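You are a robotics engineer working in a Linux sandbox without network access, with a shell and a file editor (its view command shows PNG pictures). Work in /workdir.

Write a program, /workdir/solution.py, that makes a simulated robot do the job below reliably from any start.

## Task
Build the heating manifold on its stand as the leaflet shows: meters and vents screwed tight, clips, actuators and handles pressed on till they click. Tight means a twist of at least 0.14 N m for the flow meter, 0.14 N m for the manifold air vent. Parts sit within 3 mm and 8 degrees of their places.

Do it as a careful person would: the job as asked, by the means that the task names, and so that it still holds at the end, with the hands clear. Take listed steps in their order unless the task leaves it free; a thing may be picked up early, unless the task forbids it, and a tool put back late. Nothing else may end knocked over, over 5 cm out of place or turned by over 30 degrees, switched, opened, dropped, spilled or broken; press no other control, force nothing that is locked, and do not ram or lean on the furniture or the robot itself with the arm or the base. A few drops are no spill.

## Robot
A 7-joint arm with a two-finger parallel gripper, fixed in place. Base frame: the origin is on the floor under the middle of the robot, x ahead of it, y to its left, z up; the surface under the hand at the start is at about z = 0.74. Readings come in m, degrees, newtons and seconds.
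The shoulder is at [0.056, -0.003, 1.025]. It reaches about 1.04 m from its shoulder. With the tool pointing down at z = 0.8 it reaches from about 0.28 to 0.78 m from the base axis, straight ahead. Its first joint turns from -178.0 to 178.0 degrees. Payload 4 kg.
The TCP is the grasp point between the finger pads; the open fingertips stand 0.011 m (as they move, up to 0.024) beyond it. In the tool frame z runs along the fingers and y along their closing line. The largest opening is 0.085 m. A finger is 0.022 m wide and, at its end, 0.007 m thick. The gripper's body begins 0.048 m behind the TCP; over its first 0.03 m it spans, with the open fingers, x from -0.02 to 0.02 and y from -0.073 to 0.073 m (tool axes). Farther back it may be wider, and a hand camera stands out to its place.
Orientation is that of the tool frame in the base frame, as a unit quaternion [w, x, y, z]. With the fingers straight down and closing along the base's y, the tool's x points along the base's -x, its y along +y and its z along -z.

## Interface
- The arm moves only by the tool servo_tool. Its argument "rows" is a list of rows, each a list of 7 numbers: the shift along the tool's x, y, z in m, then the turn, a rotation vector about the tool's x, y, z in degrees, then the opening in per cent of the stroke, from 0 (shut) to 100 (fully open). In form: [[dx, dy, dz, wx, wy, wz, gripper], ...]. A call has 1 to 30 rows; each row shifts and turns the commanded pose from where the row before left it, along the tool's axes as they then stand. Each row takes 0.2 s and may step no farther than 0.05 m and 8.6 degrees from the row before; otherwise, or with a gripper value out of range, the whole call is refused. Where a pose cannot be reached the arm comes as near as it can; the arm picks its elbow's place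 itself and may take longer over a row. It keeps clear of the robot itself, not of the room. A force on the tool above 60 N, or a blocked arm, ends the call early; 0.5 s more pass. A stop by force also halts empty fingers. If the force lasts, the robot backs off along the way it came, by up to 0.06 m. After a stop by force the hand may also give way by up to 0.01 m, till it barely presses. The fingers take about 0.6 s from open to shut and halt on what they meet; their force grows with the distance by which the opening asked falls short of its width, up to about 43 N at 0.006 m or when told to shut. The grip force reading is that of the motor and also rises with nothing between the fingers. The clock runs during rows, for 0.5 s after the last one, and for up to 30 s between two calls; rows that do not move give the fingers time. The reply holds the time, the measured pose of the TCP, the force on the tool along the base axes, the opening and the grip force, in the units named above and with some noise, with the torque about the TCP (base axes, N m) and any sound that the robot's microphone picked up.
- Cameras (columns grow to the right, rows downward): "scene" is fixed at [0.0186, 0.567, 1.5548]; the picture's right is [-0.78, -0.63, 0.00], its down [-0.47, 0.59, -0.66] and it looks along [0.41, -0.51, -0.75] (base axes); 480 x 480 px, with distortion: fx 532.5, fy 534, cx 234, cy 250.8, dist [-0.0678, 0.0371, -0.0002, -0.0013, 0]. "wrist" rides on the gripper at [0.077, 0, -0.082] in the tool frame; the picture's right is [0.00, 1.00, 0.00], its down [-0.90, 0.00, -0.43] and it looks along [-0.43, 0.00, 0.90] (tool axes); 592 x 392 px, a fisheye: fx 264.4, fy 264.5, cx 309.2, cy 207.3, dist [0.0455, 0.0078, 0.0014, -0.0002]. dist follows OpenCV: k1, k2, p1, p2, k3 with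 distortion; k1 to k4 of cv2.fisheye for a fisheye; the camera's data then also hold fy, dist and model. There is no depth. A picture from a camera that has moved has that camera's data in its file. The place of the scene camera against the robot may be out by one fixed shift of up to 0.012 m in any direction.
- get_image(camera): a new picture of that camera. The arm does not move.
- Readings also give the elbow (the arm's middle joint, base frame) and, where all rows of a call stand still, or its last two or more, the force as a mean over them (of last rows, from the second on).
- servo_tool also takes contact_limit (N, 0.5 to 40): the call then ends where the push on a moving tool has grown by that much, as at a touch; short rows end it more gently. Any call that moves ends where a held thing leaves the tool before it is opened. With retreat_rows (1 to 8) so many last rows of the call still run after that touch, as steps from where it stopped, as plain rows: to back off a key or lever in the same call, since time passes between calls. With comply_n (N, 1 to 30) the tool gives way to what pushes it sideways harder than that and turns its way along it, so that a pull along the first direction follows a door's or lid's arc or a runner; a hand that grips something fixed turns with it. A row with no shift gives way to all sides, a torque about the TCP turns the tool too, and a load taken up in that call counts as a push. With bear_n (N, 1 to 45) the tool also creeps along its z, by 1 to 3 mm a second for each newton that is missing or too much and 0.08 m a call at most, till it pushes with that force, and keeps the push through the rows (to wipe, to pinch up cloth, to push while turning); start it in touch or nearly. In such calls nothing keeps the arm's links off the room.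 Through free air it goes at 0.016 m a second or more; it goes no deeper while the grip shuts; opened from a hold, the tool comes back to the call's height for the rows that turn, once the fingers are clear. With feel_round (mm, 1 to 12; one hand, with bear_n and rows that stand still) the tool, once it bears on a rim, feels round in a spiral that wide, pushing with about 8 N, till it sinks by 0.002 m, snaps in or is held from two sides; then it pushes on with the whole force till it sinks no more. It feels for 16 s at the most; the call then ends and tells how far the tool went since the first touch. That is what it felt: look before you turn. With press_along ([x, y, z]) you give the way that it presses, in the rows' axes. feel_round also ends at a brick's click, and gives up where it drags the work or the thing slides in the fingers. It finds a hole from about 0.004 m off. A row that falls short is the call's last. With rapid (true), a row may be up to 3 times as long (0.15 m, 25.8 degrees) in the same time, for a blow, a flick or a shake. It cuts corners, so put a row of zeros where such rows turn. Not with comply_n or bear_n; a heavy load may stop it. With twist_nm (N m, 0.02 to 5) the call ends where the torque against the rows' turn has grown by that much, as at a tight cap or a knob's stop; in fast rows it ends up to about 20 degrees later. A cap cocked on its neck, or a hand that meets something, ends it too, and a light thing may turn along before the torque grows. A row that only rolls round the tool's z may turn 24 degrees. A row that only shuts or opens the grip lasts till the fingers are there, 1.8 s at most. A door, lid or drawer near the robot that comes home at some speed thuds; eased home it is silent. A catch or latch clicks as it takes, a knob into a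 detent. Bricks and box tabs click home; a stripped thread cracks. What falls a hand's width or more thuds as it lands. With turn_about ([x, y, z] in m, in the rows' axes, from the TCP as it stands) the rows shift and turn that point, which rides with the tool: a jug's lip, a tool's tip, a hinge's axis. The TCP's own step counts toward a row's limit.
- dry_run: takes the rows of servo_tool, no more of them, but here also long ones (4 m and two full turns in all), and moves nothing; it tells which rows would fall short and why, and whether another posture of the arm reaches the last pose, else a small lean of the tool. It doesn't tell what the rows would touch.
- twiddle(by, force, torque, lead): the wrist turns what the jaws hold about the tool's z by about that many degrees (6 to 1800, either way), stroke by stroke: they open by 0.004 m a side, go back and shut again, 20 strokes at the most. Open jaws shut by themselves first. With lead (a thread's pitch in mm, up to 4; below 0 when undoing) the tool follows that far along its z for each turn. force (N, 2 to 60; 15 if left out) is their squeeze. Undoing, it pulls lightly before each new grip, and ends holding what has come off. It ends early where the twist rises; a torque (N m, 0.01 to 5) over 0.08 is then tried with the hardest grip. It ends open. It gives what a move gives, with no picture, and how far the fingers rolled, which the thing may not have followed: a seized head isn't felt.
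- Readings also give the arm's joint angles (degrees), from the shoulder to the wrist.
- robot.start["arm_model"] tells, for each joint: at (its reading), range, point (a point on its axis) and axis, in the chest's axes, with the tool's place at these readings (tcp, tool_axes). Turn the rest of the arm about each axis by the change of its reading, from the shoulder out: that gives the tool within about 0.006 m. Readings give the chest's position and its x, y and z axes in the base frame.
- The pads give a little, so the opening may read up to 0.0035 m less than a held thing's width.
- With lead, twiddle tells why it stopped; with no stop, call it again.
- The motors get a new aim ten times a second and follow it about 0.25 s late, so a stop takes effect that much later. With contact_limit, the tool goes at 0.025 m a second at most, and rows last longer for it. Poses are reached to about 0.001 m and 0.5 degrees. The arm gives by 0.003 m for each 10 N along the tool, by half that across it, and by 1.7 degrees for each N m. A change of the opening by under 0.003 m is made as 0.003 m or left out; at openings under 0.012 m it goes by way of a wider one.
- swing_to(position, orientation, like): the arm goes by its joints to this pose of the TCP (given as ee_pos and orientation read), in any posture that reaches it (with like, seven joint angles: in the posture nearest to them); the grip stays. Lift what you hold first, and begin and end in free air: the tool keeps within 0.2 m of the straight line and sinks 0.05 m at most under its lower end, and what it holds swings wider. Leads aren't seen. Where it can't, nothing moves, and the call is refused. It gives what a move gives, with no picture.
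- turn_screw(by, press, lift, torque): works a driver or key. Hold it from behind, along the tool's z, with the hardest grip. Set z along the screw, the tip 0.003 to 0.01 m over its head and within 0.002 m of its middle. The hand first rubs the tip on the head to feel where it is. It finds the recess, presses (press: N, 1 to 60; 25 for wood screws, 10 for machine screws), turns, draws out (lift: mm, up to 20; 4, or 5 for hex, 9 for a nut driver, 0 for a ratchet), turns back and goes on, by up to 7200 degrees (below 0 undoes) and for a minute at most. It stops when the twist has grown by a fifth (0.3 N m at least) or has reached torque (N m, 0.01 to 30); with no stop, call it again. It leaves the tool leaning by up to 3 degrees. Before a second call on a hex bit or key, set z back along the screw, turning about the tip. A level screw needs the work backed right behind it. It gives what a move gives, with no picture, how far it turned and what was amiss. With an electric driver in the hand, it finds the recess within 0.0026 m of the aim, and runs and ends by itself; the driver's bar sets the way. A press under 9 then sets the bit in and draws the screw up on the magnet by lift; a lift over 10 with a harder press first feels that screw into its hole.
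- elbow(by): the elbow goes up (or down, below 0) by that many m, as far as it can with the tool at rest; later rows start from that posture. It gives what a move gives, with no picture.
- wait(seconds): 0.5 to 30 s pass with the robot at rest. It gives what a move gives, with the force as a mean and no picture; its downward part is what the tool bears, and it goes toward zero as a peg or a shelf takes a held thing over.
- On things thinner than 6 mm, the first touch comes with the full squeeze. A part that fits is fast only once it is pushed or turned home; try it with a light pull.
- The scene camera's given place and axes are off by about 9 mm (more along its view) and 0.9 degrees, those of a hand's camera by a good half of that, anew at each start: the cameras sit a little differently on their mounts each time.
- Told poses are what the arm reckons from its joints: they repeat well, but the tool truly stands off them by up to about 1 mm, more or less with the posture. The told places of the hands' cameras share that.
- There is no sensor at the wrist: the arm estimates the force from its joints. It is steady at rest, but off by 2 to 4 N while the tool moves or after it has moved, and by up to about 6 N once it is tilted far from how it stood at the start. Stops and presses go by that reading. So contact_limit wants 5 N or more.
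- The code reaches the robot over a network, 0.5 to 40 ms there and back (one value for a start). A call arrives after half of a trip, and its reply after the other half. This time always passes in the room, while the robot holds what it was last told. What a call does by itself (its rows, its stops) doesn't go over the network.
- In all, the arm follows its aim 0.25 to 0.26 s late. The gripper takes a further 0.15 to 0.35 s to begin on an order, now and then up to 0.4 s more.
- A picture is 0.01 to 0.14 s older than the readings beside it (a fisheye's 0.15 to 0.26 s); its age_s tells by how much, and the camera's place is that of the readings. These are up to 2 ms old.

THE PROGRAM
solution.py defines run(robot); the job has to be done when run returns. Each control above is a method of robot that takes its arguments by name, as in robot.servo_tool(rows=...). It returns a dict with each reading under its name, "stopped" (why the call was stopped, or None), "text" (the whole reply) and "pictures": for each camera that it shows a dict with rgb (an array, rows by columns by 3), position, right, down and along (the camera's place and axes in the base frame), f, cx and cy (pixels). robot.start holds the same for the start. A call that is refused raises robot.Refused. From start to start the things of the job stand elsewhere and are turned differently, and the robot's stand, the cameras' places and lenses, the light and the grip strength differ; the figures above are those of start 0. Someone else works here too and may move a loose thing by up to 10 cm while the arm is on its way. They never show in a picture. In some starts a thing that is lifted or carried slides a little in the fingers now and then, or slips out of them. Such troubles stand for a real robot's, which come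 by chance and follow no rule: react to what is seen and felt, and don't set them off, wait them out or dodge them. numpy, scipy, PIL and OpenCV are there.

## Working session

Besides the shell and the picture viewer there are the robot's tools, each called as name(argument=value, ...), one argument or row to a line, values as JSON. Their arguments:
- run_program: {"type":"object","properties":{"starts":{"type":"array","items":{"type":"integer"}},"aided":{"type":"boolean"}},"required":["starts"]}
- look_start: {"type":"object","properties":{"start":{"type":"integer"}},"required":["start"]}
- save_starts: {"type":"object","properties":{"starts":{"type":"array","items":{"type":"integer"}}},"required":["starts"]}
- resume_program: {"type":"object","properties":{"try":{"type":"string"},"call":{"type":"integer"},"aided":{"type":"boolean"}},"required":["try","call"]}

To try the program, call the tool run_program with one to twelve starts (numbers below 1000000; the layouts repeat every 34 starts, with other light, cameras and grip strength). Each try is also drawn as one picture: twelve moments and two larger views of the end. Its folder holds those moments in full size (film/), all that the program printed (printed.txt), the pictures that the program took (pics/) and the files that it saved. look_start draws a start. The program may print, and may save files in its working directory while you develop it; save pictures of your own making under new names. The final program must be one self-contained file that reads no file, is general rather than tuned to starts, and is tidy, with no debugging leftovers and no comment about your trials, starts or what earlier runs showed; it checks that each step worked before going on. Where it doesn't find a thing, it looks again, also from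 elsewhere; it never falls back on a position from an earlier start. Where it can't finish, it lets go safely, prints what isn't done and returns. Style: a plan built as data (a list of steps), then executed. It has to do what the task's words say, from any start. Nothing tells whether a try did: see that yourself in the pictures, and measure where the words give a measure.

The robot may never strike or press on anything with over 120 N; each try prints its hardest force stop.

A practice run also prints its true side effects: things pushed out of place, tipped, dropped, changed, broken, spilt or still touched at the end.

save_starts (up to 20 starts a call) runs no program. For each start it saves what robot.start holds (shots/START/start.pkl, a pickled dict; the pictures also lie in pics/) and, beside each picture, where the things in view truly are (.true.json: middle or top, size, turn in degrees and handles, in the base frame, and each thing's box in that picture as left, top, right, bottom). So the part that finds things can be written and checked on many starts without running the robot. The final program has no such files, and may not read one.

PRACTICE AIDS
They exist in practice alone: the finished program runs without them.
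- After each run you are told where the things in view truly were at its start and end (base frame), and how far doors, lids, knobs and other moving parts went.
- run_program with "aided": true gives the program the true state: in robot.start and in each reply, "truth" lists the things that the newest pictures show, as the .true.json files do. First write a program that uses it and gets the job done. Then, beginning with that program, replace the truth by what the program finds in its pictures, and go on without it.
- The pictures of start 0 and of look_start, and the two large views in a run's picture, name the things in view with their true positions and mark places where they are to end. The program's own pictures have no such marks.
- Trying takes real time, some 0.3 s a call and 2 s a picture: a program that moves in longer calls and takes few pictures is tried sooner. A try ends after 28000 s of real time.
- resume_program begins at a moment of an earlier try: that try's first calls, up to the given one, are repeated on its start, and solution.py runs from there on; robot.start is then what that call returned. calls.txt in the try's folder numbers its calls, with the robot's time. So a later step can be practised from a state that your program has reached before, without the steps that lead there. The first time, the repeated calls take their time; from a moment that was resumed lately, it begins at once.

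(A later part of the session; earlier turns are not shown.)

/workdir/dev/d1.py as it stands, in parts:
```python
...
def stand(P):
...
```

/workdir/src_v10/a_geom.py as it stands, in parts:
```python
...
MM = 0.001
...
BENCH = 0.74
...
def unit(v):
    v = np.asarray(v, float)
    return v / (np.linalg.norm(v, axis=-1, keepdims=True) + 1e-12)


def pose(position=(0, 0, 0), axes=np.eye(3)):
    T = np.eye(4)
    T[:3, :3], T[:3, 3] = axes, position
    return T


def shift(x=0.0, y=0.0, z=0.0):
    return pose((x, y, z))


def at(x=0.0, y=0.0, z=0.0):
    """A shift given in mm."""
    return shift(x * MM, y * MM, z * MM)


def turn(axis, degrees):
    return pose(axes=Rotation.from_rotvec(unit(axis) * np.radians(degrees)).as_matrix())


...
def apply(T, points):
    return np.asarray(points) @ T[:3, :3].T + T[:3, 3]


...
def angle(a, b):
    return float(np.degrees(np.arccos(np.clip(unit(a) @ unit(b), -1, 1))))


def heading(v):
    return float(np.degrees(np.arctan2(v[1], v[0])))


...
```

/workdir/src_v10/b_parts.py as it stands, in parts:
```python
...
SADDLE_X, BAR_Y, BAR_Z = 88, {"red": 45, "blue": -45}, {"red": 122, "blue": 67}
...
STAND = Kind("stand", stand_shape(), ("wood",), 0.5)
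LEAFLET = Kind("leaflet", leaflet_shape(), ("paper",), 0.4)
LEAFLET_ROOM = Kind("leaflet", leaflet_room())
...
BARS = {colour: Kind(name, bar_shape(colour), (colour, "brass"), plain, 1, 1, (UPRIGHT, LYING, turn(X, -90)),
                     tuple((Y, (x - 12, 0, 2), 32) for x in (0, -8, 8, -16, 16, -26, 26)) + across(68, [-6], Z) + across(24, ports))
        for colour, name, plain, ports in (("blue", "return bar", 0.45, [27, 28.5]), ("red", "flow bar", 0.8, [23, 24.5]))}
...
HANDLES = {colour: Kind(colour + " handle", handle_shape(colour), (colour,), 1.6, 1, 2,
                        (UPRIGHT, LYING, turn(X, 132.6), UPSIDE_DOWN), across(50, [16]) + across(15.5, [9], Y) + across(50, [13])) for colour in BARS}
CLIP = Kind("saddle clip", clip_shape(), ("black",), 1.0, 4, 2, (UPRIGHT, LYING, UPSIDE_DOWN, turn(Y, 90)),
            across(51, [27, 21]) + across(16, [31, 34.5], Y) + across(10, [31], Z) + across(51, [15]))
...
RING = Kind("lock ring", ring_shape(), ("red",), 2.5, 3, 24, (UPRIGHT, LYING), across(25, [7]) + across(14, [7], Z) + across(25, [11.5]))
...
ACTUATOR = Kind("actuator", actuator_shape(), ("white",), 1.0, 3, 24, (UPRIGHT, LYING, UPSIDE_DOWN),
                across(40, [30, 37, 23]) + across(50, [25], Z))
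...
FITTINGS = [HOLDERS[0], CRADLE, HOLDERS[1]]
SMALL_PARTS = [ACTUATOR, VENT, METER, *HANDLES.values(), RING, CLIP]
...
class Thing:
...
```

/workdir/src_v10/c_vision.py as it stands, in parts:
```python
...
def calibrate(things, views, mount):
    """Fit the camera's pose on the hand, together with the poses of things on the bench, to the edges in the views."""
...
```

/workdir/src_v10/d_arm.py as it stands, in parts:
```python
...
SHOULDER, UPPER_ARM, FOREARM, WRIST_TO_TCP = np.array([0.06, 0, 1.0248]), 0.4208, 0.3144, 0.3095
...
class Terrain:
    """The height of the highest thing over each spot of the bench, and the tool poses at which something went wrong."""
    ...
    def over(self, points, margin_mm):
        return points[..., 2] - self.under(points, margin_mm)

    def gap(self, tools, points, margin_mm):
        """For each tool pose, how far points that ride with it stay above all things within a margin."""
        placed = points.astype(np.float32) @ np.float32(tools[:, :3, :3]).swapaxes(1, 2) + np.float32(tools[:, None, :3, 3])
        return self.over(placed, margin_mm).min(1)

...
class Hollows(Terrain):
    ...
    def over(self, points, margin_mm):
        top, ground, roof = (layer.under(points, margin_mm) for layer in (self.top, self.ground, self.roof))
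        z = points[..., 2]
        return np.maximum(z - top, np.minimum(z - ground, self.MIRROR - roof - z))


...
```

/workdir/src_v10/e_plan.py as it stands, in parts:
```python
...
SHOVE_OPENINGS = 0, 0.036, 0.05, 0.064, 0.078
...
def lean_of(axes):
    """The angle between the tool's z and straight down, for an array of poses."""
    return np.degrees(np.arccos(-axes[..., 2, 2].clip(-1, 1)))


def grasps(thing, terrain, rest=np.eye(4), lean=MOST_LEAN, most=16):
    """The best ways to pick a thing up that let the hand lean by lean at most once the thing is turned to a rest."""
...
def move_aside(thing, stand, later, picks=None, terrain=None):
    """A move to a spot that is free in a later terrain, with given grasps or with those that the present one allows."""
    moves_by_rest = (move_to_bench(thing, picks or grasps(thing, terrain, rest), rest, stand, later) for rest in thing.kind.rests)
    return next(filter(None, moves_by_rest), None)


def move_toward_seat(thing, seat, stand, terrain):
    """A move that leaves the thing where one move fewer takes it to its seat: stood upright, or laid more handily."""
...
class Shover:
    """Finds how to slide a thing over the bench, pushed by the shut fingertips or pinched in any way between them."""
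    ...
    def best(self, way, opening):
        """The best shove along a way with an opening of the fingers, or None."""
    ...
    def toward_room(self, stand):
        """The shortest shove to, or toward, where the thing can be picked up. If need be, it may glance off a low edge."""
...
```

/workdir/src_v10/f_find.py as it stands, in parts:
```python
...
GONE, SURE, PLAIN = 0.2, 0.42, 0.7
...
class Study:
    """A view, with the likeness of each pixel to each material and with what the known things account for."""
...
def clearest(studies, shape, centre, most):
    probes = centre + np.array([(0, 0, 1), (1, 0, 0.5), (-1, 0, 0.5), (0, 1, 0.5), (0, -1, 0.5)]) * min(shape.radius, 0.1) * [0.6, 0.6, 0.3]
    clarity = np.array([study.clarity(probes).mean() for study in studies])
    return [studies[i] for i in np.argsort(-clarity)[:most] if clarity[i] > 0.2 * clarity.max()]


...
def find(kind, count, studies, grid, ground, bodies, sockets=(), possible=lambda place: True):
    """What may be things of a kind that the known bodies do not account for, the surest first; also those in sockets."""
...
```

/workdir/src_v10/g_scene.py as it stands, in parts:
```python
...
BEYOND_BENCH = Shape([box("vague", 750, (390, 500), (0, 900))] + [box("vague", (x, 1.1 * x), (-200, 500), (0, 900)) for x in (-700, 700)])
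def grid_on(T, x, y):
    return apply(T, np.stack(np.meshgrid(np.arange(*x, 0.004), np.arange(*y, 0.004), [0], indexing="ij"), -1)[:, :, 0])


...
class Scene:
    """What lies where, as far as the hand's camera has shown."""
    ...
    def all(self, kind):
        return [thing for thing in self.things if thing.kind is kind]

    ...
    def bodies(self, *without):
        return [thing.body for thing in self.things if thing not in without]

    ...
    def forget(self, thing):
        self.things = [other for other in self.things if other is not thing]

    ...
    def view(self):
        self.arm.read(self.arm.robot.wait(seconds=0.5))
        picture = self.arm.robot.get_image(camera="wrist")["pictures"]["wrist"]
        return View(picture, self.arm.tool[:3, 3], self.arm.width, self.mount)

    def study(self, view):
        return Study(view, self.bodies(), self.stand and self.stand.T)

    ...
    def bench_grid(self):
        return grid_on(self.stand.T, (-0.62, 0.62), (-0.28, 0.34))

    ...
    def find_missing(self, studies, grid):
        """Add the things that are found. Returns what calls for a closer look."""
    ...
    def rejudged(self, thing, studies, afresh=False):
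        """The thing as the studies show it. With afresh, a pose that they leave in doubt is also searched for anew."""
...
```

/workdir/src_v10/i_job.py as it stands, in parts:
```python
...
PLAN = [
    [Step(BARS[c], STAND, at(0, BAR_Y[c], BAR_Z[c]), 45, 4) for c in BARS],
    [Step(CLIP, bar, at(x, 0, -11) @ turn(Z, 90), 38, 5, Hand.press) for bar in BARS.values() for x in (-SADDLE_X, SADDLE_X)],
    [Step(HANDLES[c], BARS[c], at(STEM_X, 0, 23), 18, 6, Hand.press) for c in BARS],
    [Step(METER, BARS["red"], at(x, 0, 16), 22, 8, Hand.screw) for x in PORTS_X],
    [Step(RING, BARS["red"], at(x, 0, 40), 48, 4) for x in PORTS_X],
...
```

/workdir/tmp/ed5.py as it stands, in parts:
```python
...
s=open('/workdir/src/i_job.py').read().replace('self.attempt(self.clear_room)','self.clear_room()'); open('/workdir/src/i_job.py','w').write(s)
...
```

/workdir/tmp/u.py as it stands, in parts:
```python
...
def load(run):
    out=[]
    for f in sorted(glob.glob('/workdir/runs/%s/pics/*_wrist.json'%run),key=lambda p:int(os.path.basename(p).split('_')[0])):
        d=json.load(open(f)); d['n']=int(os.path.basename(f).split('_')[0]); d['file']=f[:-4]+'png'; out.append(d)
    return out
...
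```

View /workdir/runs/049_start180/film.png

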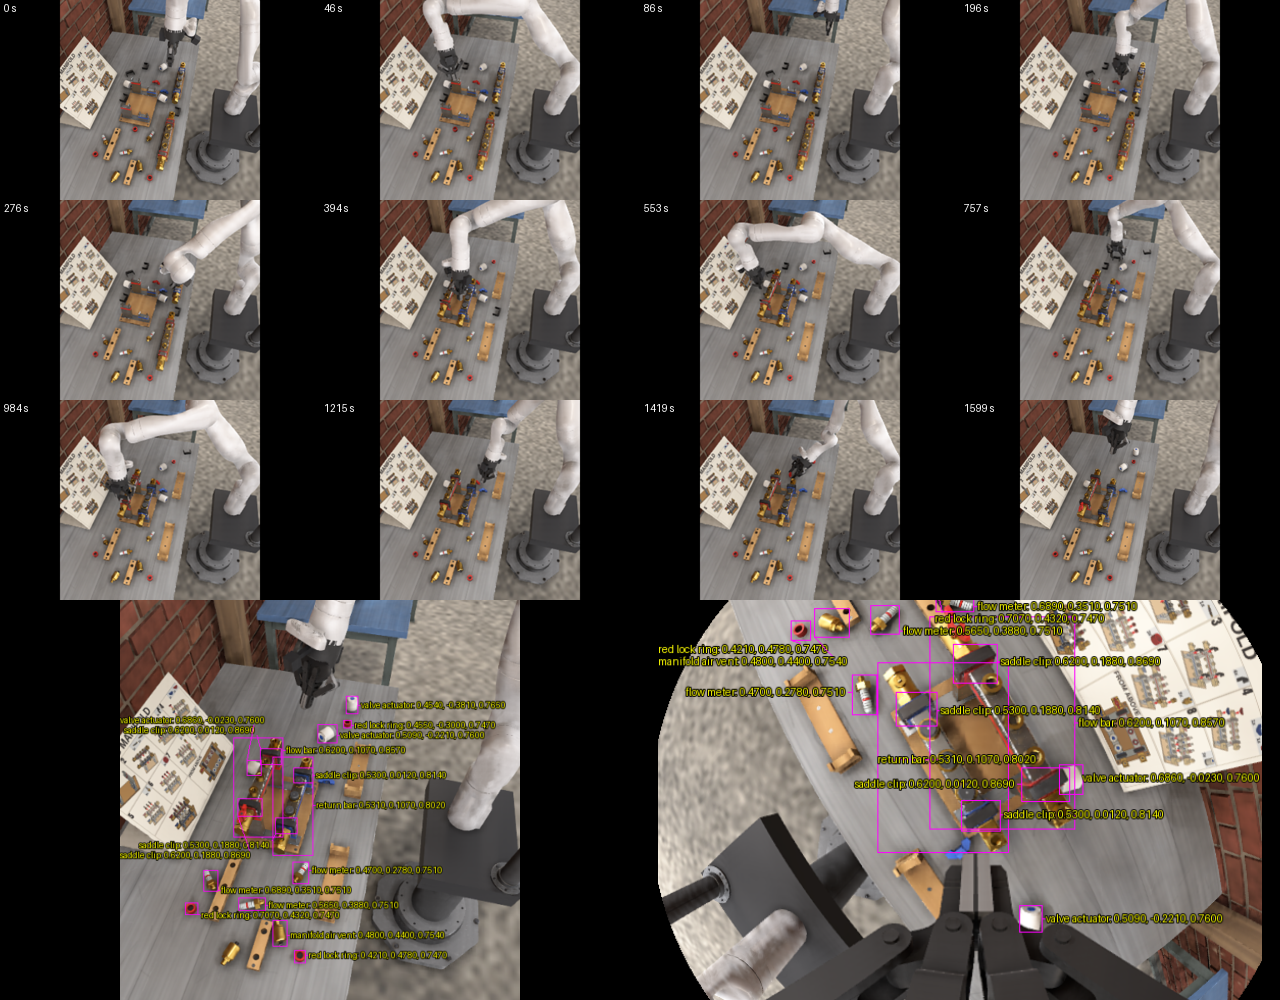

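View /workdir/runs/049_start182/film.png

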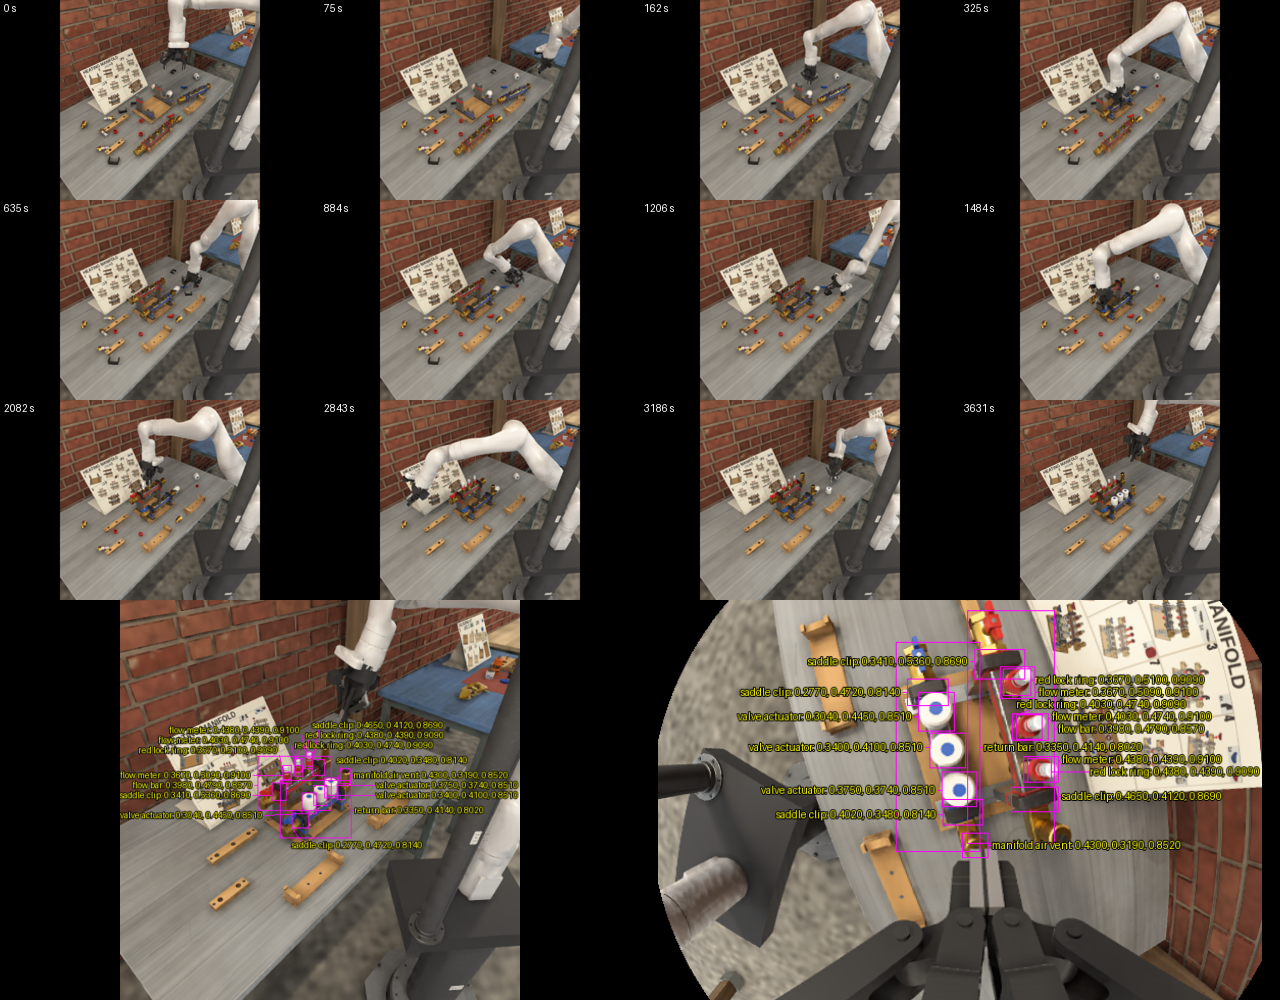

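```bash
cd /workdir && ./py -m tmp.v 049_start180 731 734 780 784 826 833 845 851 999; ./py -m tmp.v2 049_start180 0 600; cat src/e_plan.py
```

```text
[(5, 457, 37, 1102), (8, 443, -123, 1102), (12, 368, -268, 1102), (16, 418, 224, 1102), (19, 387, 296, 1106), (23, 551, 64, 1051), (27, 617, 199, 1029), (31, 651, 6, 1023), (34, 437, -19, 974), (39, 491, 165, 1030), (45, 455, 238, 975), (49, 405, 504, 1047), (52, 405, 381, 1044), (56, 435, 152, 1043), (59, 457, -89, 1043), (63, 465, -338, 1043), (66, 658, -339, 1046), (70, 678, -157, 1047), (73, 657, 84, 1046), (77, 657, 304, 1046), (80, 657, 524, 1046), (85, 201, -185, 1028), (89, 460, -65, 933), (93, 478, 58, 914), (109, 469, -16, 935), (113, 451, -126, 914), (117, 577, 224, 932), (121, 515, 336, 912), (126, 557, 179, 896), (136, 556, 179, 846), (144, 380, -318, 881), (160, 470, -11, 937), (164, 451, -122, 916), (167, 385, -148, 1090), (171, 438, 68, 1049), (178, 385, -5, 931), (186, 385, -5, 881), (193, 530, 189, 956), (206, 386, 256, 1095), (209, 267, 388, 1057), (215, 387, 374, 929), (222, 386, 375, 879), (230, 621, 189, 1010), (240, 575, 226, 1025), (244, 605, 120, 1011), (247, 507, 136, 1006), (250, 575, -24, 1025), (253, 472, -43, 986), (258, 658, 28, 1007), (261, 503, -15, 935), (264, 430, -111, 918), (268, 383, 64, 935), (271, 396, 173, 920), (275, 444, 88, 880), (282, 444, 87, 829), (290, 455, -449, 864), (303, 433, -412, 935), (307, 433, -290, 916), (311, 352, -273, 838), (318, 353, -272, 787), (329, 370, -339, 993), (332, 301, -477, 974), (336, 649, 91, 935), (339, 723, 68, 934), (346, 776, 61, 881), (354, 777, 59, 831), (361, 658, -347, 866), (372, 607, -318, 936), (375, 535, -220, 918), (381, 467, -239, 836), (392, 467, -237, 787), (398, 540, -319, 916), (415, 564, -315, 947), (418, 552, -412, 933), (422,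 642, -378, 912), (429, 642, -378, 863), (437, 531, 266, 967), (458, 699, -149, 938), (461, 728, -36, 916), (465, 765, -191, 893), (473, 765, -191, 844), (478, 574, -385, 879), (490, 575, -336, 935), (493, 607, -222, 920), (497, 575, -417, 838), (504, 574, -417, 788), (511, 555, -345, 910), (521, 545, -355, 947), (524, 457, -419, 928), (529, 573, -312, 913), (538, 574, -313, 863), (545, 531, 90, 967), (562, 648, -181, 936), (565, 585, -296, 916), (572, 620, -213, 926), (579, 620, -214, 875), (587, 551, -250, 802)]


# ---------------------------------------------------------------- choosing grasps and places

MOST_LEAN = 58
PLAY = 6 * MM
SHOVE_OPENINGS = 0, 0.036, 0.05, 0.064, 0.078
ATTITUDES, POKES = (np.array([turn(Z, way) @ turn(Y, lean) @ turn(Z, roll - way) @ DOWN for lean in leans
                              for way in np.arange(0, 360, step if lean else 360) for roll in range(0, 360, 30)])
                    for leans, step in (((0, 18, 36), 45), ((0, 12, 24, 36, 47, 57), 22.5)))


@dataclass
class Grasp:
    """The tool's pose in the part's frame, the part's width there, and how the hand gets to it where the part lies."""
    G: np.ndarray
    width: float
    cost: float
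    opening: float = 0.0
    joints: np.ndarray = None


@dataclass
class Move:
    """A grasp, and the pose to which the part is taken with it."""
    grasp: Grasp
    T: np.ndarray
    joints: np.ndarray
    cost: float


@dataclass
class Shove:
    """Where the hand comes down and in which posture, where it slides to get at a part, its opening, and the part's way."""
    first: np.ndarray
    joints: np.ndarray
    at_part: np.ndarray
    opening: float
    way: np.ndarray
    cost: float


@functools.lru_cache(None)
def grasp_table(kind):
    """All grasps that the part's own shape allows: tool poses, widths, costs and a number shared by those much alike."""
    rows, room = [], 0 if kind in SMALL_PARTS else 2.2
    for rank, (axis, point, width) in enumerate(kind.grips):
        side = X if axis is Z else np.cross(axis, -Z)
        fingers, links = finger_shapes(round(width + 3 + 2 * room))
        skin, tip = kind.shape.skin(4), fingertip(width * MM) / MM
        for pitch, roll in itertools.product(range(0, 360, 5), (0, 180)):
            attitude = at(*point) @ pose(axes=np.c_[side, axis, np.cross(side, axis)]) @ turn(Y, pitch) @ turn(Z, roll)
            for depth, offset in itertools.product((3, 5, 8, 12), (0, -3, 3, -6, 6)):
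                G = attitude @ at(offset, 0, depth - tip)
                inside = apply(inverse(G), skin)
                if inside[:, 2].min() > -0.04 and fingers.outside(inside).min() > room * MM and links.outside(inside).min() > 0:
                    cost = 0.15 * rank + 3 / min(depth, 11 - abs(offset)) + 0.03 * abs(offset) - 0.01 * depth
                    rows.append((G, width * MM, cost, hash((pitch, roll, width, pitch == 0 and point[2] - depth)) % 10 ** 12))
    G, width, cost, attitude = (np.array(column) for column in zip(*rows))
    n = max(kind.spins // 2, 1)
    return ((spins_of(kind, np.eye(4))[:n, None] @ G).reshape(-1, 4, 4), np.tile(width, n), np.tile(cost, n),
            (attitude * n + np.arange(n)[:, None]).ravel().astype(int))


def lean_of(axes):
    """The angle between the tool's z and straight down, for an array of poses."""
    return np.degrees(np.arccos(-axes[..., 2, 2].clip(-1, 1)))


def grasps(thing, terrain, rest=np.eye(4), lean=MOST_LEAN, most=16):
    """The best ways to pick a thing up that let the hand lean by lean at most once the thing is turned to a rest."""
    G, width, cost, attitude = grasp_table(thing.kind)
    k = np.nonzero(-G[:, :3, 2] @ rest[2, :3] > np.cos(np.radians(lean + 1)))[0]
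    floor = apply(rest, thing.kind.shape.corners)[:, 2].min() + 1.3 * MM
    for w in set(width):
        k = k[(width[k] != w) | (lowest_of_hand(rest @ G[k], w) > floor)]
    tools, after = thing.T @ G[k], rest @ G[k]
    cost = cost[k] + (lean_of(tools) / 80) ** 2 + (lean_of(after) / 80) ** 2 + 2 * np.abs(tools[:, 2, 1]) + 2 * np.abs(after[:, 2, 1])
    order = np.argsort(cost)
    order = order[(lean_of(tools[order]) < MOST_LEAN) & (np.abs(tools[order, 2, 1]) < 0.55)]
    found = {}
    for batch in np.array_split(order, len(order) // 800 + 1):
        for w, play in itertools.product(set(width[k[batch]]), (PLAY, PLAY * 0.6)):
            some = np.array([i for i in batch[width[k[batch]] == w] if attitude[k[i]] not in found], int)
            strain, joints = terrain.strain(tools[some], w, w + 2 * play)
            for j in np.argsort(strain + cost[some])[:np.isfinite(strain).sum()]:
                i = some[j]
                found.setdefault(attitude[k[i]], Grasp(G[k[i]], w, cost[i] + strain[j] + (play < PLAY), w + 2 * play, joints[j]))
        if len(found) >= 2 * most:
            break
    return sorted(found.values(), key=lambda grasp: grasp.cost)[:most]


def moves(picks, goals, costs, terrain):
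    """The ways to take the part to one of the goal poses with one of the grasps, the best first."""
    found = []
    for grasp in picks:
        tools = goals @ grasp.G
        k = np.nonzero((lean_of(tools) < MOST_LEAN) & (np.abs(tools[:, 2, 1]) < 0.55))[0]
        strain, joints = terrain.strain(tools[k], grasp.width, grasp.width + PLAY * 1.4)
        total = grasp.cost + strain + costs[k] + np.abs(joints - grasp.joints).sum(1) / 600
        found += [Move(grasp, goals[k[i]], joints[i], total[i]) for i in np.nonzero(np.isfinite(total))[0]]
    return sorted(found, key=lambda move: move.cost)


def spins_of(kind, T):
    return np.array([T @ turn(Z, 360 * k / kind.spins) for k in range(kind.spins)])


def levelled(kind, T):
    """The same pose of a round part, but named so that its x is level; a ring's z points up."""
    if kind is RING and T[2, 2] < -0.5:
        T = T @ pose(kind.shape.centre) @ UPSIDE_DOWN @ pose(-kind.shape.centre)
    return T @ turn(Z, -heading((T[2, 1], T[2, 0]))) if kind.spins > 2 and abs(T[2, 2]) < 0.8 else T


def free_spots(stand, terrain):
    """Bare places on the bench, beside the stand and in easy reach, and how unhandy each is."""
    grid = np.array(list(itertools.product(np.arange(-0.48, 0.49, 0.04), np.arange(-0.16, 0.17, 0.04), [0])))
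    spots = apply(stand, grid[np.abs(grid[:, 0]) > 0.22])
    reach = np.linalg.norm((spots - SHOULDER)[:, :2], axis=1)
    cost = (np.abs(reach - 0.52) / 0.14) ** 2 + (terrain.under(spots, 60) > BENCH + MM)
    good = (terrain.under(spots, 44) < BENCH + MM) & (reach < 0.7)
    return spots[good], cost[good]


def move_to_seat(thing, seat, terrain):
    picks = grasps(thing, terrain, lean=0, most=40) if thing.kind.stands else grasps(thing, terrain)
    goals = spins_of(thing.kind, seat)
    return next(iter(moves(picks, goals, np.zeros(len(goals)), terrain)), None)


def move_to_bench(thing, picks, rest, stand, terrain, will_do=lambda thing: True):
    """The best move with one of the grasps to a free spot, in a rest, from which the thing will do."""
    spots, costs = free_spots(stand, terrain)
    costs = costs + 2 * np.linalg.norm(spots - thing.centre, axis=1)
    yaws, tried = range(0, 360, 30), []
    for batch in np.array_split(np.argsort(costs), len(spots) // 12 + 1) if picks else ():
        goals = np.array([thing.kind.resting(rest, spot, yaw) for spot in spots[batch] for yaw in yaws]).reshape(-1, 4, 4)
        for move in moves(picks, goals, np.repeat(costs[batch], len(yaws)), terrain):
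            if terrain.gap(move.T[None], thing.kind.shape.skin(10), 14)[0] < -2 * MM:
                continue
            if not any(np.abs(move.T[:3, :3] - T[:3, :3]).max() < 0.1 and np.abs(move.T - T)[:3, 3].max() < 0.07 for T in tried):
                if will_do(Thing(thing.kind, move.T)):
                    return move
                tried.append(move.T)
                if len(tried) > 30:
                    return None
    return None


def move_aside(thing, stand, later, picks=None, terrain=None):
    """A move to a spot that is free in a later terrain, with given grasps or with those that the present one allows."""
    moves_by_rest = (move_to_bench(thing, picks or grasps(thing, terrain, rest), rest, stand, later) for rest in thing.kind.rests)
    return next(filter(None, moves_by_rest), None)


def move_toward_seat(thing, seat, stand, terrain):
    """A move that leaves the thing where one move fewer takes it to its seat: stood upright, or laid more handily."""
    def move(what, rest, will_do):
        return move_to_bench(what, grasps(what, terrain, rest), rest, stand, terrain, will_do)

    first, *others = thing.kind.rests
    if thing.kind.stands and not move(thing, first, bool):
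        handier = others[:np.argmin([abs(thing.T[2, 2] - rest[2, 2]) for rest in others])]
        ways = [(rest, lambda there: move(there, first, bool)) for rest in others] + [(rest, bool) for rest in handier]
        return next(filter(None, (move(thing, *way) for way in ways)), None)
    return move(thing, first, lambda there: move_to_seat(there, seat, terrain))


def slid(tools, ways):
    tools = tools.copy()
    tools[:, :3, 3] += ways
    return tools


def free_slides(tools, ways, opening, hollows):
    """The numbers of the tool poses from which the hand may slide, each along its way."""
    k = np.arange(len(tools))
    for share in (1, 0.5, 0.25, 0.75, 0.125, 0.375, 0.625, 0.875):
        k = k[hollows.room_for_hand(slid(tools[k], ways[k] * share), opening, opening)]
    return k


class Shover:
    """Finds how to slide a thing over the bench, pushed by the shut fingertips or pinched in any way between them."""

    def __init__(self, thing, terrain, whole):
        self.thing, self.beside, self.whole = thing, Hollows(terrain), Hollows(whole)
        self.points = apply(thing.T, thing.kind.shape.skin(4))
        tips = shift(*thing.centre[:2]) @ POKES @ shift(z=-fingertip(0))
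        tips[:, 2, 3] += self.points[:, 2].min() + 3 * MM - lowest_of_hand(tips, 0)
        self.tips = tips[np.isfinite(postures(tips)[1].min(1))]

    def behind(self, way):
        """Tool poses with the shut fingertips behind the thing or in its hollow, their ways, and their costs."""
        to, ahead, aside, found = self.points - self.thing.centre, unit(way), np.cross(unit(way), Z), []
        for off, back in itertools.product((0, -0.008, 0.008), np.arange(-0.07, 0.02, 0.006)):
            along = (to @ ahead - back)[np.abs(to @ aside - off) < 0.008]
            gap = along[along > -7 * MM].min(initial=1)
            if 8 * MM < gap < 36 * MM:
                tools = slid(self.tips, aside * off + ahead * back)
                cost = np.abs(tools[:, :3, 0] @ ahead) + 2 * np.maximum(-tools[:, :3, 2] @ ahead, 0) + 50 * gap + 150 * abs(off)
                found.append((tools, np.tile(way + ahead * (gap - 6 * MM), (len(tools), 1)), cost))
        return map(np.concatenate, zip(*found))

    def around(self, way):
        """As behind, with the thing between the fingers."""
        level = self.tips[np.abs(self.tips[:, 2, 1]) < 0.2]
        offs = np.array(list(itertools.product((0, -7, 7, -14, 14), (0, -5, 5)))) * MM
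        tools = np.concatenate([slid(level, level[:, :3, :2] @ off * (1, 1, 0)) for off in offs])
        return tools, np.tile(way, (len(tools), 1)), 1.5 + 100 * np.abs(offs).sum(1).repeat(len(level))

    def best(self, way, opening):
        """The best shove along a way with an opening of the fingers, or None."""
        tools, ways, costs = self.around(way) if opening else self.behind(way)
        costs, body = costs + lean_of(tools) / 30, hand_points(round(opening / MM), round(opening / MM))[1]
        order = np.argsort(costs)
        order = order[(self.beside.top if opening else self.beside).gap(slid(tools, ways)[order], body[::25], 2) > 3 * MM]
        for batch in np.array_split(order, len(order) // 300 + 1):
            batch = batch[self.whole.room_for_hand(tools[batch], opening, opening)]
            batch = batch[free_slides(tools[batch], ways[batch], opening, self.beside)]
            if opening:
                batch = batch[np.isfinite(self.beside.top.strain(slid(tools[batch], ways[batch]), opening, opening)[0])]
            for entry in (0, 0.02, 0.04, 0.07):
                out = -unit(tools[batch, :3, 2] * (1, 1, 0) + 1e-9) * entry
                k = self.whole.top.room_for_hand(slid(tools[batch], out), opening, opening)
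                k = k[free_slides(tools[batch[k]], out[k], opening, self.whole)] if entry else k
                firsts, k = slid(tools[batch[k]], out[k]), batch[k]
                cost, joints = self.whole.top.strain(firsts, opening, opening)
                for stop in (tools[k], slid(tools[k], ways[k])):
                    q, awkward = postures(stop)
                    cost += np.where(np.abs(q - joints[:, None]).max(-1) < 45, awkward, np.inf).min(1, initial=np.inf) / 2
                    cost += 2 * (self.beside.gap(stop, body[::3], 6) < 6 * MM)
                cost += costs[k] + 40 * entry
                if np.isfinite(cost).any():
                    i = cost.argmin()
                    return Shove(firsts[i], joints[i], tools[k[i]], opening, way, cost[i])
        return None

    def toward_room(self, stand):
        """The shortest shove to, or toward, where the thing can be picked up. If need be, it may glance off a low edge."""
        thing, terrain = self.thing, self.beside.top
        core = self.points - unit((self.points - thing.centre) * (1, 1, 0)) * 2.5 * MM
        core = core[self.beside.over(core, 2) > -2.5 * MM]
        y = apply(inverse(stand), thing.centre)[1]
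        front, back = min(-0.22, y - MM), max(0.36, y + MM)
        lengths = (0.02, 0.04, 0.07, 0.1, 0.15, 0.22, 0.3) if len(core) and len(self.tips) else ()
        for edge, length in itertools.product((2.5 * MM, 12.5 * MM), lengths):
            found = []
            for direction in range(0, 360, 30):
                way = apply(turn(Z, direction), stand[:3, 0] * length)
                path = np.array([pose(way * share) for share in np.linspace(0.05, 1, 20)])
                there = Thing(thing.kind, path[-1] @ thing.T)
                x, y, _ = apply(inverse(stand), there.centre)
                if abs(x) < 0.58 and front < y < back and self.beside.gap(path, core, 0).min() > -edge:
                    picks = grasps(there, terrain, there.T, most=4)
                    shoves = (self.best(unit(way) * min(length, 0.1 if opening else 0.07), opening) for opening in SHOVE_OPENINGS)
                    if len(picks) == 4 and (shove := next(filter(None, shoves), None)):
                        found.append((shove.cost + picks[-1].cost, shove))
            if found:
                return min(found, key=lambda pair: pair[0])[1]
        return None
```

View /workdir/tmp/m.png

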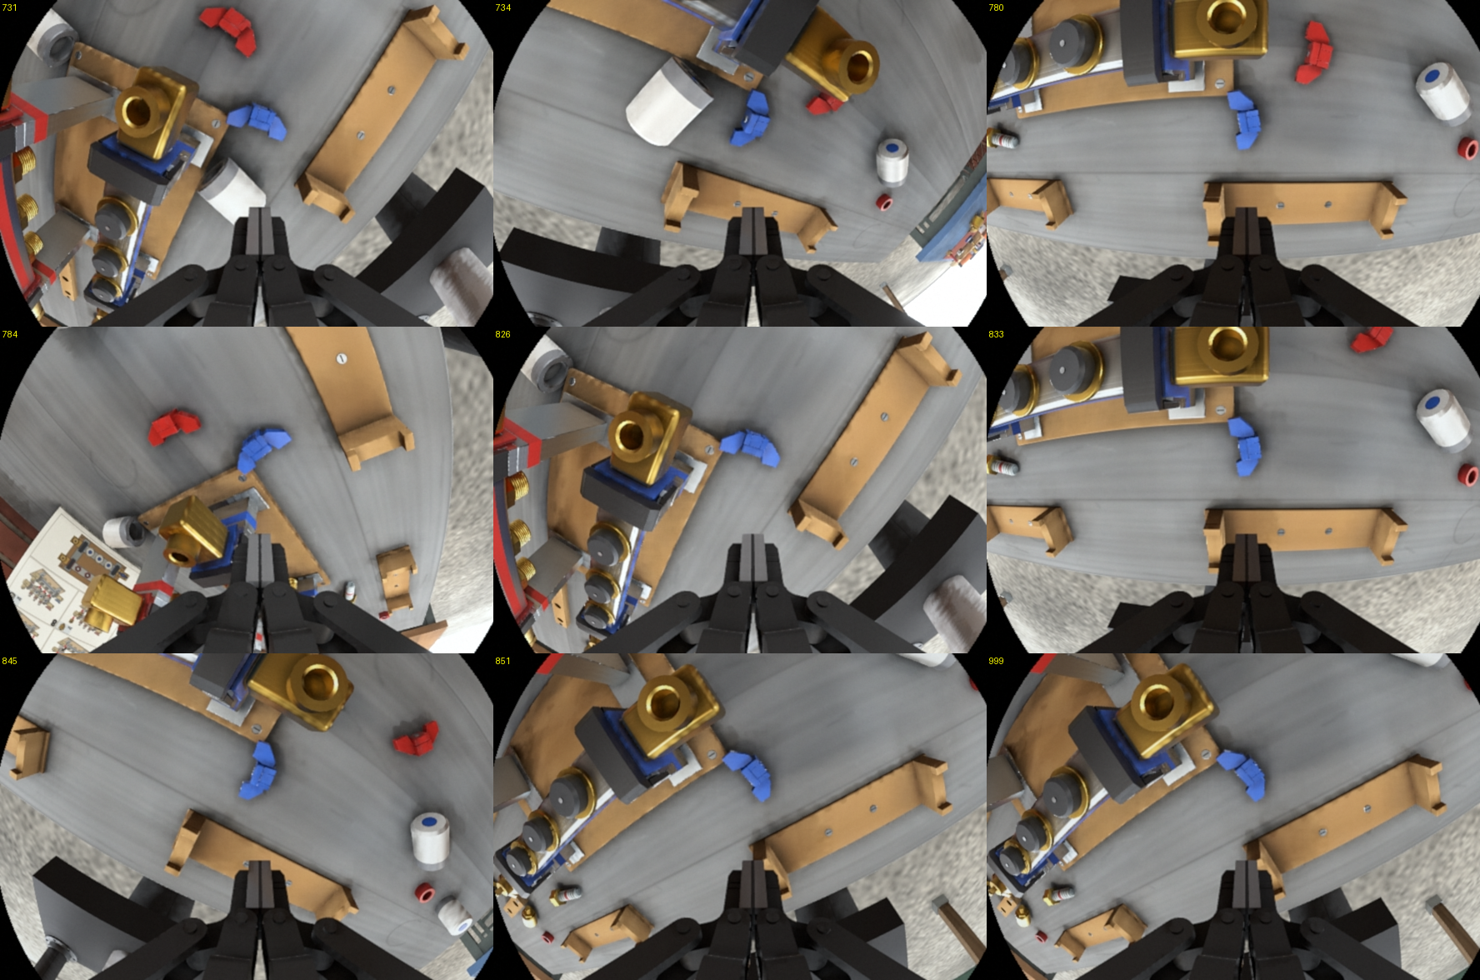

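```bash
cd /workdir && cat > tmp/y.py <<'E'
from tmp.u import *
import dev.lib as L
def rebuild(run,sweep,close,rest):
    D={d['n']:d for d in load(run)}
    sc=Scene(None)
    grid=grid_on(shift(z=BENCH),(0.1,0.76),(-0.66,0.66))
    S=[Study(view(D[n]),[]) for n in sweep]
    f=find(STAND,3,S,grid,Terrain([]),[])[0]
    T=f.T if f.T[:3,1]@(f.centre-SHOULDER)>0 else f.T@turn(Z,180)
    sc.stand=Thing(STAND,T,loose=False); sc.things=[sc.stand,Thing(LEAFLET_ROOM,T@at(10,180),loose=False)]
    near=[s.view for s in clearest(S,STAND.shape,sc.stand.centre,3)]
    sc.mount,_=calibrate([sc.stand],near,sc.mount)
    sc.mount,sup=calibrate([sc.stand],near+[view(D[n],sc.mount) for n in close],sc.mount)
    print(sup,np.round(sc.stand.T[:3,3]/MM,1))
    S=[sc.study(view(D[n],sc.mount)) for n in (*sweep,*close,*rest)]
    room,=sc.all(LEAFLET_ROOM)
    found=find(LEAFLET,1,S,sc.bench_grid(),Terrain([]),sc.bodies(room))
    if found and found[0].sure>SURE: room.T=found[0].T
    sc.find_missing(S,sc.bench_grid())
    pickle.dump((sc.mount,[(t.kind.name,t.kind.shape.radius,t.T) for t in sc.things]),open('tmp/y_%s.pkl'%run,'wb'))
if __name__=='__main__':
    rebuild('049_start180',(5,8,12,16,19),(23,27,31,34,39,45),(49,52,56,59,63,66,70,73,77,80))
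E
./py -m tmp.y; sed -n 1,400p src/b_parts.py | grep -n "HANDLE" -A8 | head -80
```

```text
0.5382318226113173 [575.2 100.8 739.9]
  FIND return bar 1 [(0.65, 385, -87, 783)]
  FIND flow bar 1 [(1.01, 386, 293, 784)]
  FIND holder 1 [(0.88, 646, 360, 748), (0.16, 516, 505, 748)]
  FIND cradle 2 [(3.11, 386, 285, 759), (2.34, 386, -94, 759), (0.0, 510, 519, 759)]
  FIND holder 1 [(0.81, 516, 475, 748)]
  FIND actuator 3 [(2.52, 460, 31, 760), (2.01, 687, -22, 760), (1.75, 510, -220, 760), (0.0, 570, 183, 837)]
  FIND air vent 2 [(0.94, 576, 511, 754), (0.87, 481, 441, 754), (0.0, 511, 512, 769)]
  FIND flow meter 3 [(1.35, 565, 388, 751), (1.04, 470, 279, 751), (1.0, 689, 352, 751), (0.0, 645, 305, 776)]
  FIND blue handle 1 [(1.05, 460, -29, 748)]
  FIND red handle 1 [(1.28, 525, -89, 748), (0.24, 702, 431, 749)]
  FIND lock ring 3 [(1.37, 707, 432, 747), (1.32, 559, 256, 747), (1.15, 421, 479, 747)]
  FIND saddle clip 4 [(2.19, 630, -214, 748), (1.82, 710, -125, 748), (1.64, 365, 97, 748), (1.58, 682, 73, 748), (0.02, 412, -36, 766)]
127:HANDLES = {colour: Kind(colour + " handle", handle_shape(colour), (colour,), 1.6, 1, 2,
128-                        (UPRIGHT, LYING, turn(X, 132.6), UPSIDE_DOWN), across(50, [16]) + across(15.5, [9], Y) + across(50, [13])) for colour in BARS}
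129-CLIP = Kind("saddle clip", clip_shape(), ("black",), 1.0, 4, 2, (UPRIGHT, LYING, UPSIDE_DOWN, turn(Y, 90)),
130-            across(51, [27, 21]) + across(16, [31, 34.5], Y) + across(10, [31], Z) + across(51, [15]))
131-METER = Kind("flow meter", meter_shape(), ("brass", "white"), 0.65, 3, 24, (turn(X, 97), turn(X, 84), UPRIGHT),
132-             across(14.4, [40, 46, 52]) + across(64, [32], Z) + across(26, [18]))
133-RING = Kind("lock ring", ring_shape(), ("red",), 2.5, 3, 24, (UPRIGHT, LYING), across(25, [7]) + across(14, [7], Z) + across(25, [11.5]))
134-VENT = Kind("air vent", vent_shape(), ("brass",), 1.1, 2, 24, (LYING, UPRIGHT),
135-            across(28.4, [36, 42, 30]) + across(58, [29], Z))
--
140:SMALL_PARTS = [ACTUATOR, VENT, METER, *HANDLES.values(), RING, CLIP]
141-
142-
143-@dataclass(eq=False)
144-class Thing:
145-    kind: Kind
146-    T: np.ndarray
147-    sure: float = 1
148-    seen: float = 1
```

```bash
cd /workdir && cat > tmp/z.py <<'E'
from tmp.u import *
import dev.lib as L, time
L.log=lambda *a:None
KINDS=[STAND,LEAFLET_ROOM,*BARS.values(),*FITTINGS,*SMALL_PARTS]
def kind_of(name,radius=None): return min([k for k in KINDS if k.name==name],key=lambda k:abs(k.shape.radius-(radius or 0)))
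run='049_start180'
D={d['n']:d for d in load(run)}
def scene():
    m,things=pickle.load(open('tmp/y_%s.pkl'%run,'rb'))
    sc=Scene(None); sc.mount=m; sc.things=[Thing(kind_of(n,r),T,loose=kind_of(n,r) in SMALL_PARTS) for n,r,T in things]; sc.stand=sc.things[0]
    sc.unknown=[(BEYOND_BENCH,sc.stand.T)]
    for c in BARS: sc.all(BARS[c])[0].T=sc.stand.T@at(0,BAR_Y[c],BAR_Z[c])
    for clip,st in zip(sc.all(CLIP),PLAN[1]): clip.T=sc.all(st.on)[0].T@st.place; clip.loose=False
    sc.forget(sc.all(ACTUATOR)[0]); sc.forget(sc.all(HANDLES['red'])[0]); sc.forget(sc.all(RING)[1])
    return sc
if __name__=='__main__':
  sc=scene(); h=sc.all(HANDLES['blue'])[0]; m=sc.mount
  def show(tag,t): print(tag,round(t.sure,2),round(t.seen,2),np.round(t.centre/MM,1),round(heading(t.T[:3,0]),1),round(angle(t.T[:3,2],Z),1),round(heading(t.T[:3,2]),1))
  show('survey',h)
  for ns in ((833,836),(851,854)):
    S=[sc.study(view(D[n],m)) for n in ns]
    t=sc.rejudged(h,S,True); show(str(ns),t); h.T=t.T
    terrain=sc.terrain(h)
    for rest in h.kind.rests:
        g=grasps(h,terrain,rest); print('  rest',len(g),[(round(x.cost,1),round(x.width/MM),int(lean_of(h.T@x.G))) for x in g[:4]])
    g=grasps(h,terrain,h.T); print('  asis',len(g),[(round(x.cost,1),round(x.width/MM),int(lean_of(h.T@x.G))) for x in g[:4]])
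    seat=sc.all(BARS['blue'])[0].T@PLAN[2][0].place
    t0=time.time(); mv=move_toward_seat(h,seat,sc.stand.T,terrain); print('  toward',mv and (mv.cost,np.round(mv.T[:3,3]/MM)),time.time()-t0)
    t0=time.time(); mv=move_aside(h,sc.stand.T,terrain,terrain=terrain); print('  aside',mv and (mv.cost,np.round(mv.T[:3,3]/MM)),time.time()-t0)
    t0=time.time(); sv=Shover(h,terrain,sc.terrain()); s=sv.toward_room(sc.stand.T); print('  shove',len(sv.tips),s and (s.cost,s.opening,np.round(s.way/MM)),time.time()-t0)
E
./py -m tmp.z
```

```text
survey 1 1 [460.5 -29.1 747.6] 173.9 90.0 83.9
(833, 836) 1.25 2.22 [470.7 -34.5 750.1] -170.5 88.1 99.7
  rest 0 []
  rest 0 []
  rest 0 []
  rest 0 []
  asis 0 []
  toward None 0.11792707443237305
  aside None 0.010275602340698242
  shove 840 (np.float64(2.5), 0.036, array([-17., -10.,   0.])) 0.5992598533630371
(851, 854) 1.21 2.29 [470.7 -34.4 749.8] -170.5 89.8 99.6
  rest 0 []
  rest 0 []
  rest 0 []
  rest 0 []
  asis 0 []
  toward None 0.010677576065063477
  aside None 0.010411739349365234
  shove 840 None 0.2558586597442627
```

```bash
cd /workdir && cat > tmp/z2.py <<'E'
from tmp.z import *
sc=scene(); h=sc.all(HANDLES['blue'])[0]; m=sc.mount
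for ns in ((731,734),(780,784),(826,829),(833,836),(839,842),(845,848),(851,854),(857,860)):
    S=[sc.study(view(D[n],m)) for n in ns]
    t=sc.rejudged(h,S,True); h.T=t.T
    terrain=sc.terrain(h); stand=sc.stand.T
    self=Shover(h,terrain,sc.terrain()); s=self.toward_room(stand)
    print(ns,round(t.sure,2),np.round(t.centre/MM,1),round(heading(t.T[:3,0]),1),round(angle(t.T[:3,2],Z),1),round(90-angle(t.T[:3,0],Z),1),'low',round((self.points[:,2].min()-BENCH)/MM,1),s and (round(s.cost,1),s.opening,np.round(s.way/MM)))
    if ns==(851,854):
        thing=h
        core = self.points - unit((self.points - thing.centre) * (1, 1, 0)) * 2.5 * MM
        core = core[self.beside.over(core, 2) > -2.5 * MM]
        print(len(core),len(self.points))
        for length in (0.02,0.04,0.07,0.1):
            for direction in range(0,360,30):
                way = apply(turn(Z, direction), stand[:3, 0] * length)
                path = np.array([pose(way * share) for share in np.linspace(0.05, 1, 20)])
                there = Thing(thing.kind, path[-1] @ thing.T)
                g=self.beside.gap(path, core, 0).min()
                picks = grasps(there, terrain, there.T, most=4)
                print('   ',length,direction,round(g/MM,1),len(picks),[bool(self.best(unit(way) * min(length, 0.1 if opening else 0.07), opening)) for opening in SHOVE_OPENINGS] if g>-12.5*MM else '')
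E
./py -m tmp.z2
```

```text
(731, 734) 0.15 [462.6 -33.4 747.6] 168.9 90.0 -0.0 low -0.0 (np.float64(1.9), 0, array([ -0., -20.,   0.]))
(780, 784) 1.24 [471.  -34.5 749.7] -170.6 89.0 -7.9 low 0.7 (np.float64(2.5), 0.036, array([-17., -10.,   0.]))
(826, 829) 1.23 [470.7 -34.5 750. ] -170.4 89.9 -8.4 low 1.1 None
(833, 836) 1.24 [470.8 -34.6 750.2] -170.6 89.3 -8.3 low 1.2 None
(839, 842) 1.23 [470.6 -34.3 749.6] -170.2 90.4 -8.7 low 0.7 None
(845, 848) 1.28 [470.8 -34.5 749.6] -170.3 89.9 -7.4 low 0.9 None
(851, 854) 1.21 [470.7 -34.4 749.8] -170.5 90.1 -8.4 low 1.0 None
260 260
    0.02 0 0.1 0 [True, True, True, True, True]
    0.02 30 0.1 0 [True, True, True, True, True]
    0.02 60 0.1 0 [True, True, True, True, True]
    0.02 90 -1.7 0 [True, True, True, True, True]
    0.02 120 -7.3 0 [True, True, True, True, True]
    0.02 150 -1.9 0 [True, True, True, True, True]
    0.02 180 0.1 0 [True, True, True, True, True]
    0.02 210 0.1 0 [True, True, True, True, True]
    0.02 240 1.0 0 [True, True, True, True, True]
    0.02 270 1.0 0 [True, True, True, True, True]
    0.02 300 1.0 0 [False, True, True, True, True]
    0.02 330 0.1 0 [True, True, True, True, True]
    0.04 0 1.0 0 [True, True, True, True, True]
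    0.04 30 0.1 0 [True, True, True, True, True]
    0.04 60 0.1 0 [True, True, True, True, True]
    0.04 90 -1.7 0 [True, False, True, True, False]
    0.04 120 -9.4 0 [True, True, False, False, False]
    0.04 150 -42.3 0 
    0.04 180 0.1 0 [True, True, True, True, True]
    0.04 210 0.1 0 [True, True, True, True, True]
    0.04 240 1.0 0 [True, True, True, True, True]
    0.04 270 -2.8 0 [True, True, True, True, True]
    0.04 300 1.0 0 [False, True, True, True, True]
    0.04 330 1.0 0 [True, True, True, True, True]
    0.07 0 1.0 0 [True, True, True, True, True]
    0.07 30 1.0 0 [True, True, True, True, True]
    0.07 60 0.1 0 [True, True, True, True, True]
    0.07 90 -1.7 0 [True, False, False, False, False]
    0.07 120 -48.3 0 
    0.07 150 -49.9 0 
    0.07 180 0.1 0 [True, True, True, True, True]
    0.07 210 1.0 0 [True, True, True, True, True]
    0.07 240 -37.5 0 
    0.07 270 -5.0 0 [True, False, True, True, True]
    0.07 300 -5.0 0 [False, True, True, True, True]
    0.07 330 1.0 0 [True, True, True, True, True]
    0.1 0 1.0 0 [True, True, True, True, True]
    0.1 30 1.0 0 [True, True, True, True, True]
    0.1 60 1.0 0 [True, True, True, True, True]
    0.1 90 -1.7 0 [True, False, False, False, False]
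    0.1 120 -50.4 0 
    0.1 150 -49.9 0 
    0.1 180 0.1 0 [True, True, True, True, True]
    0.1 210 1.0 0 [True, True, True, True, True]
    0.1 240 -37.5 0 
    0.1 270 -5.0 0 [True, False, True, True, True]
    0.1 300 -5.0 0 [False, True, True, True, True]
    0.1 330 -2.8 0 [True, True, True, True, True]
(857, 860) 1.23 [470.9 -34.7 749.2] -170.1 91.6 -8.3 low 0.2 None
```

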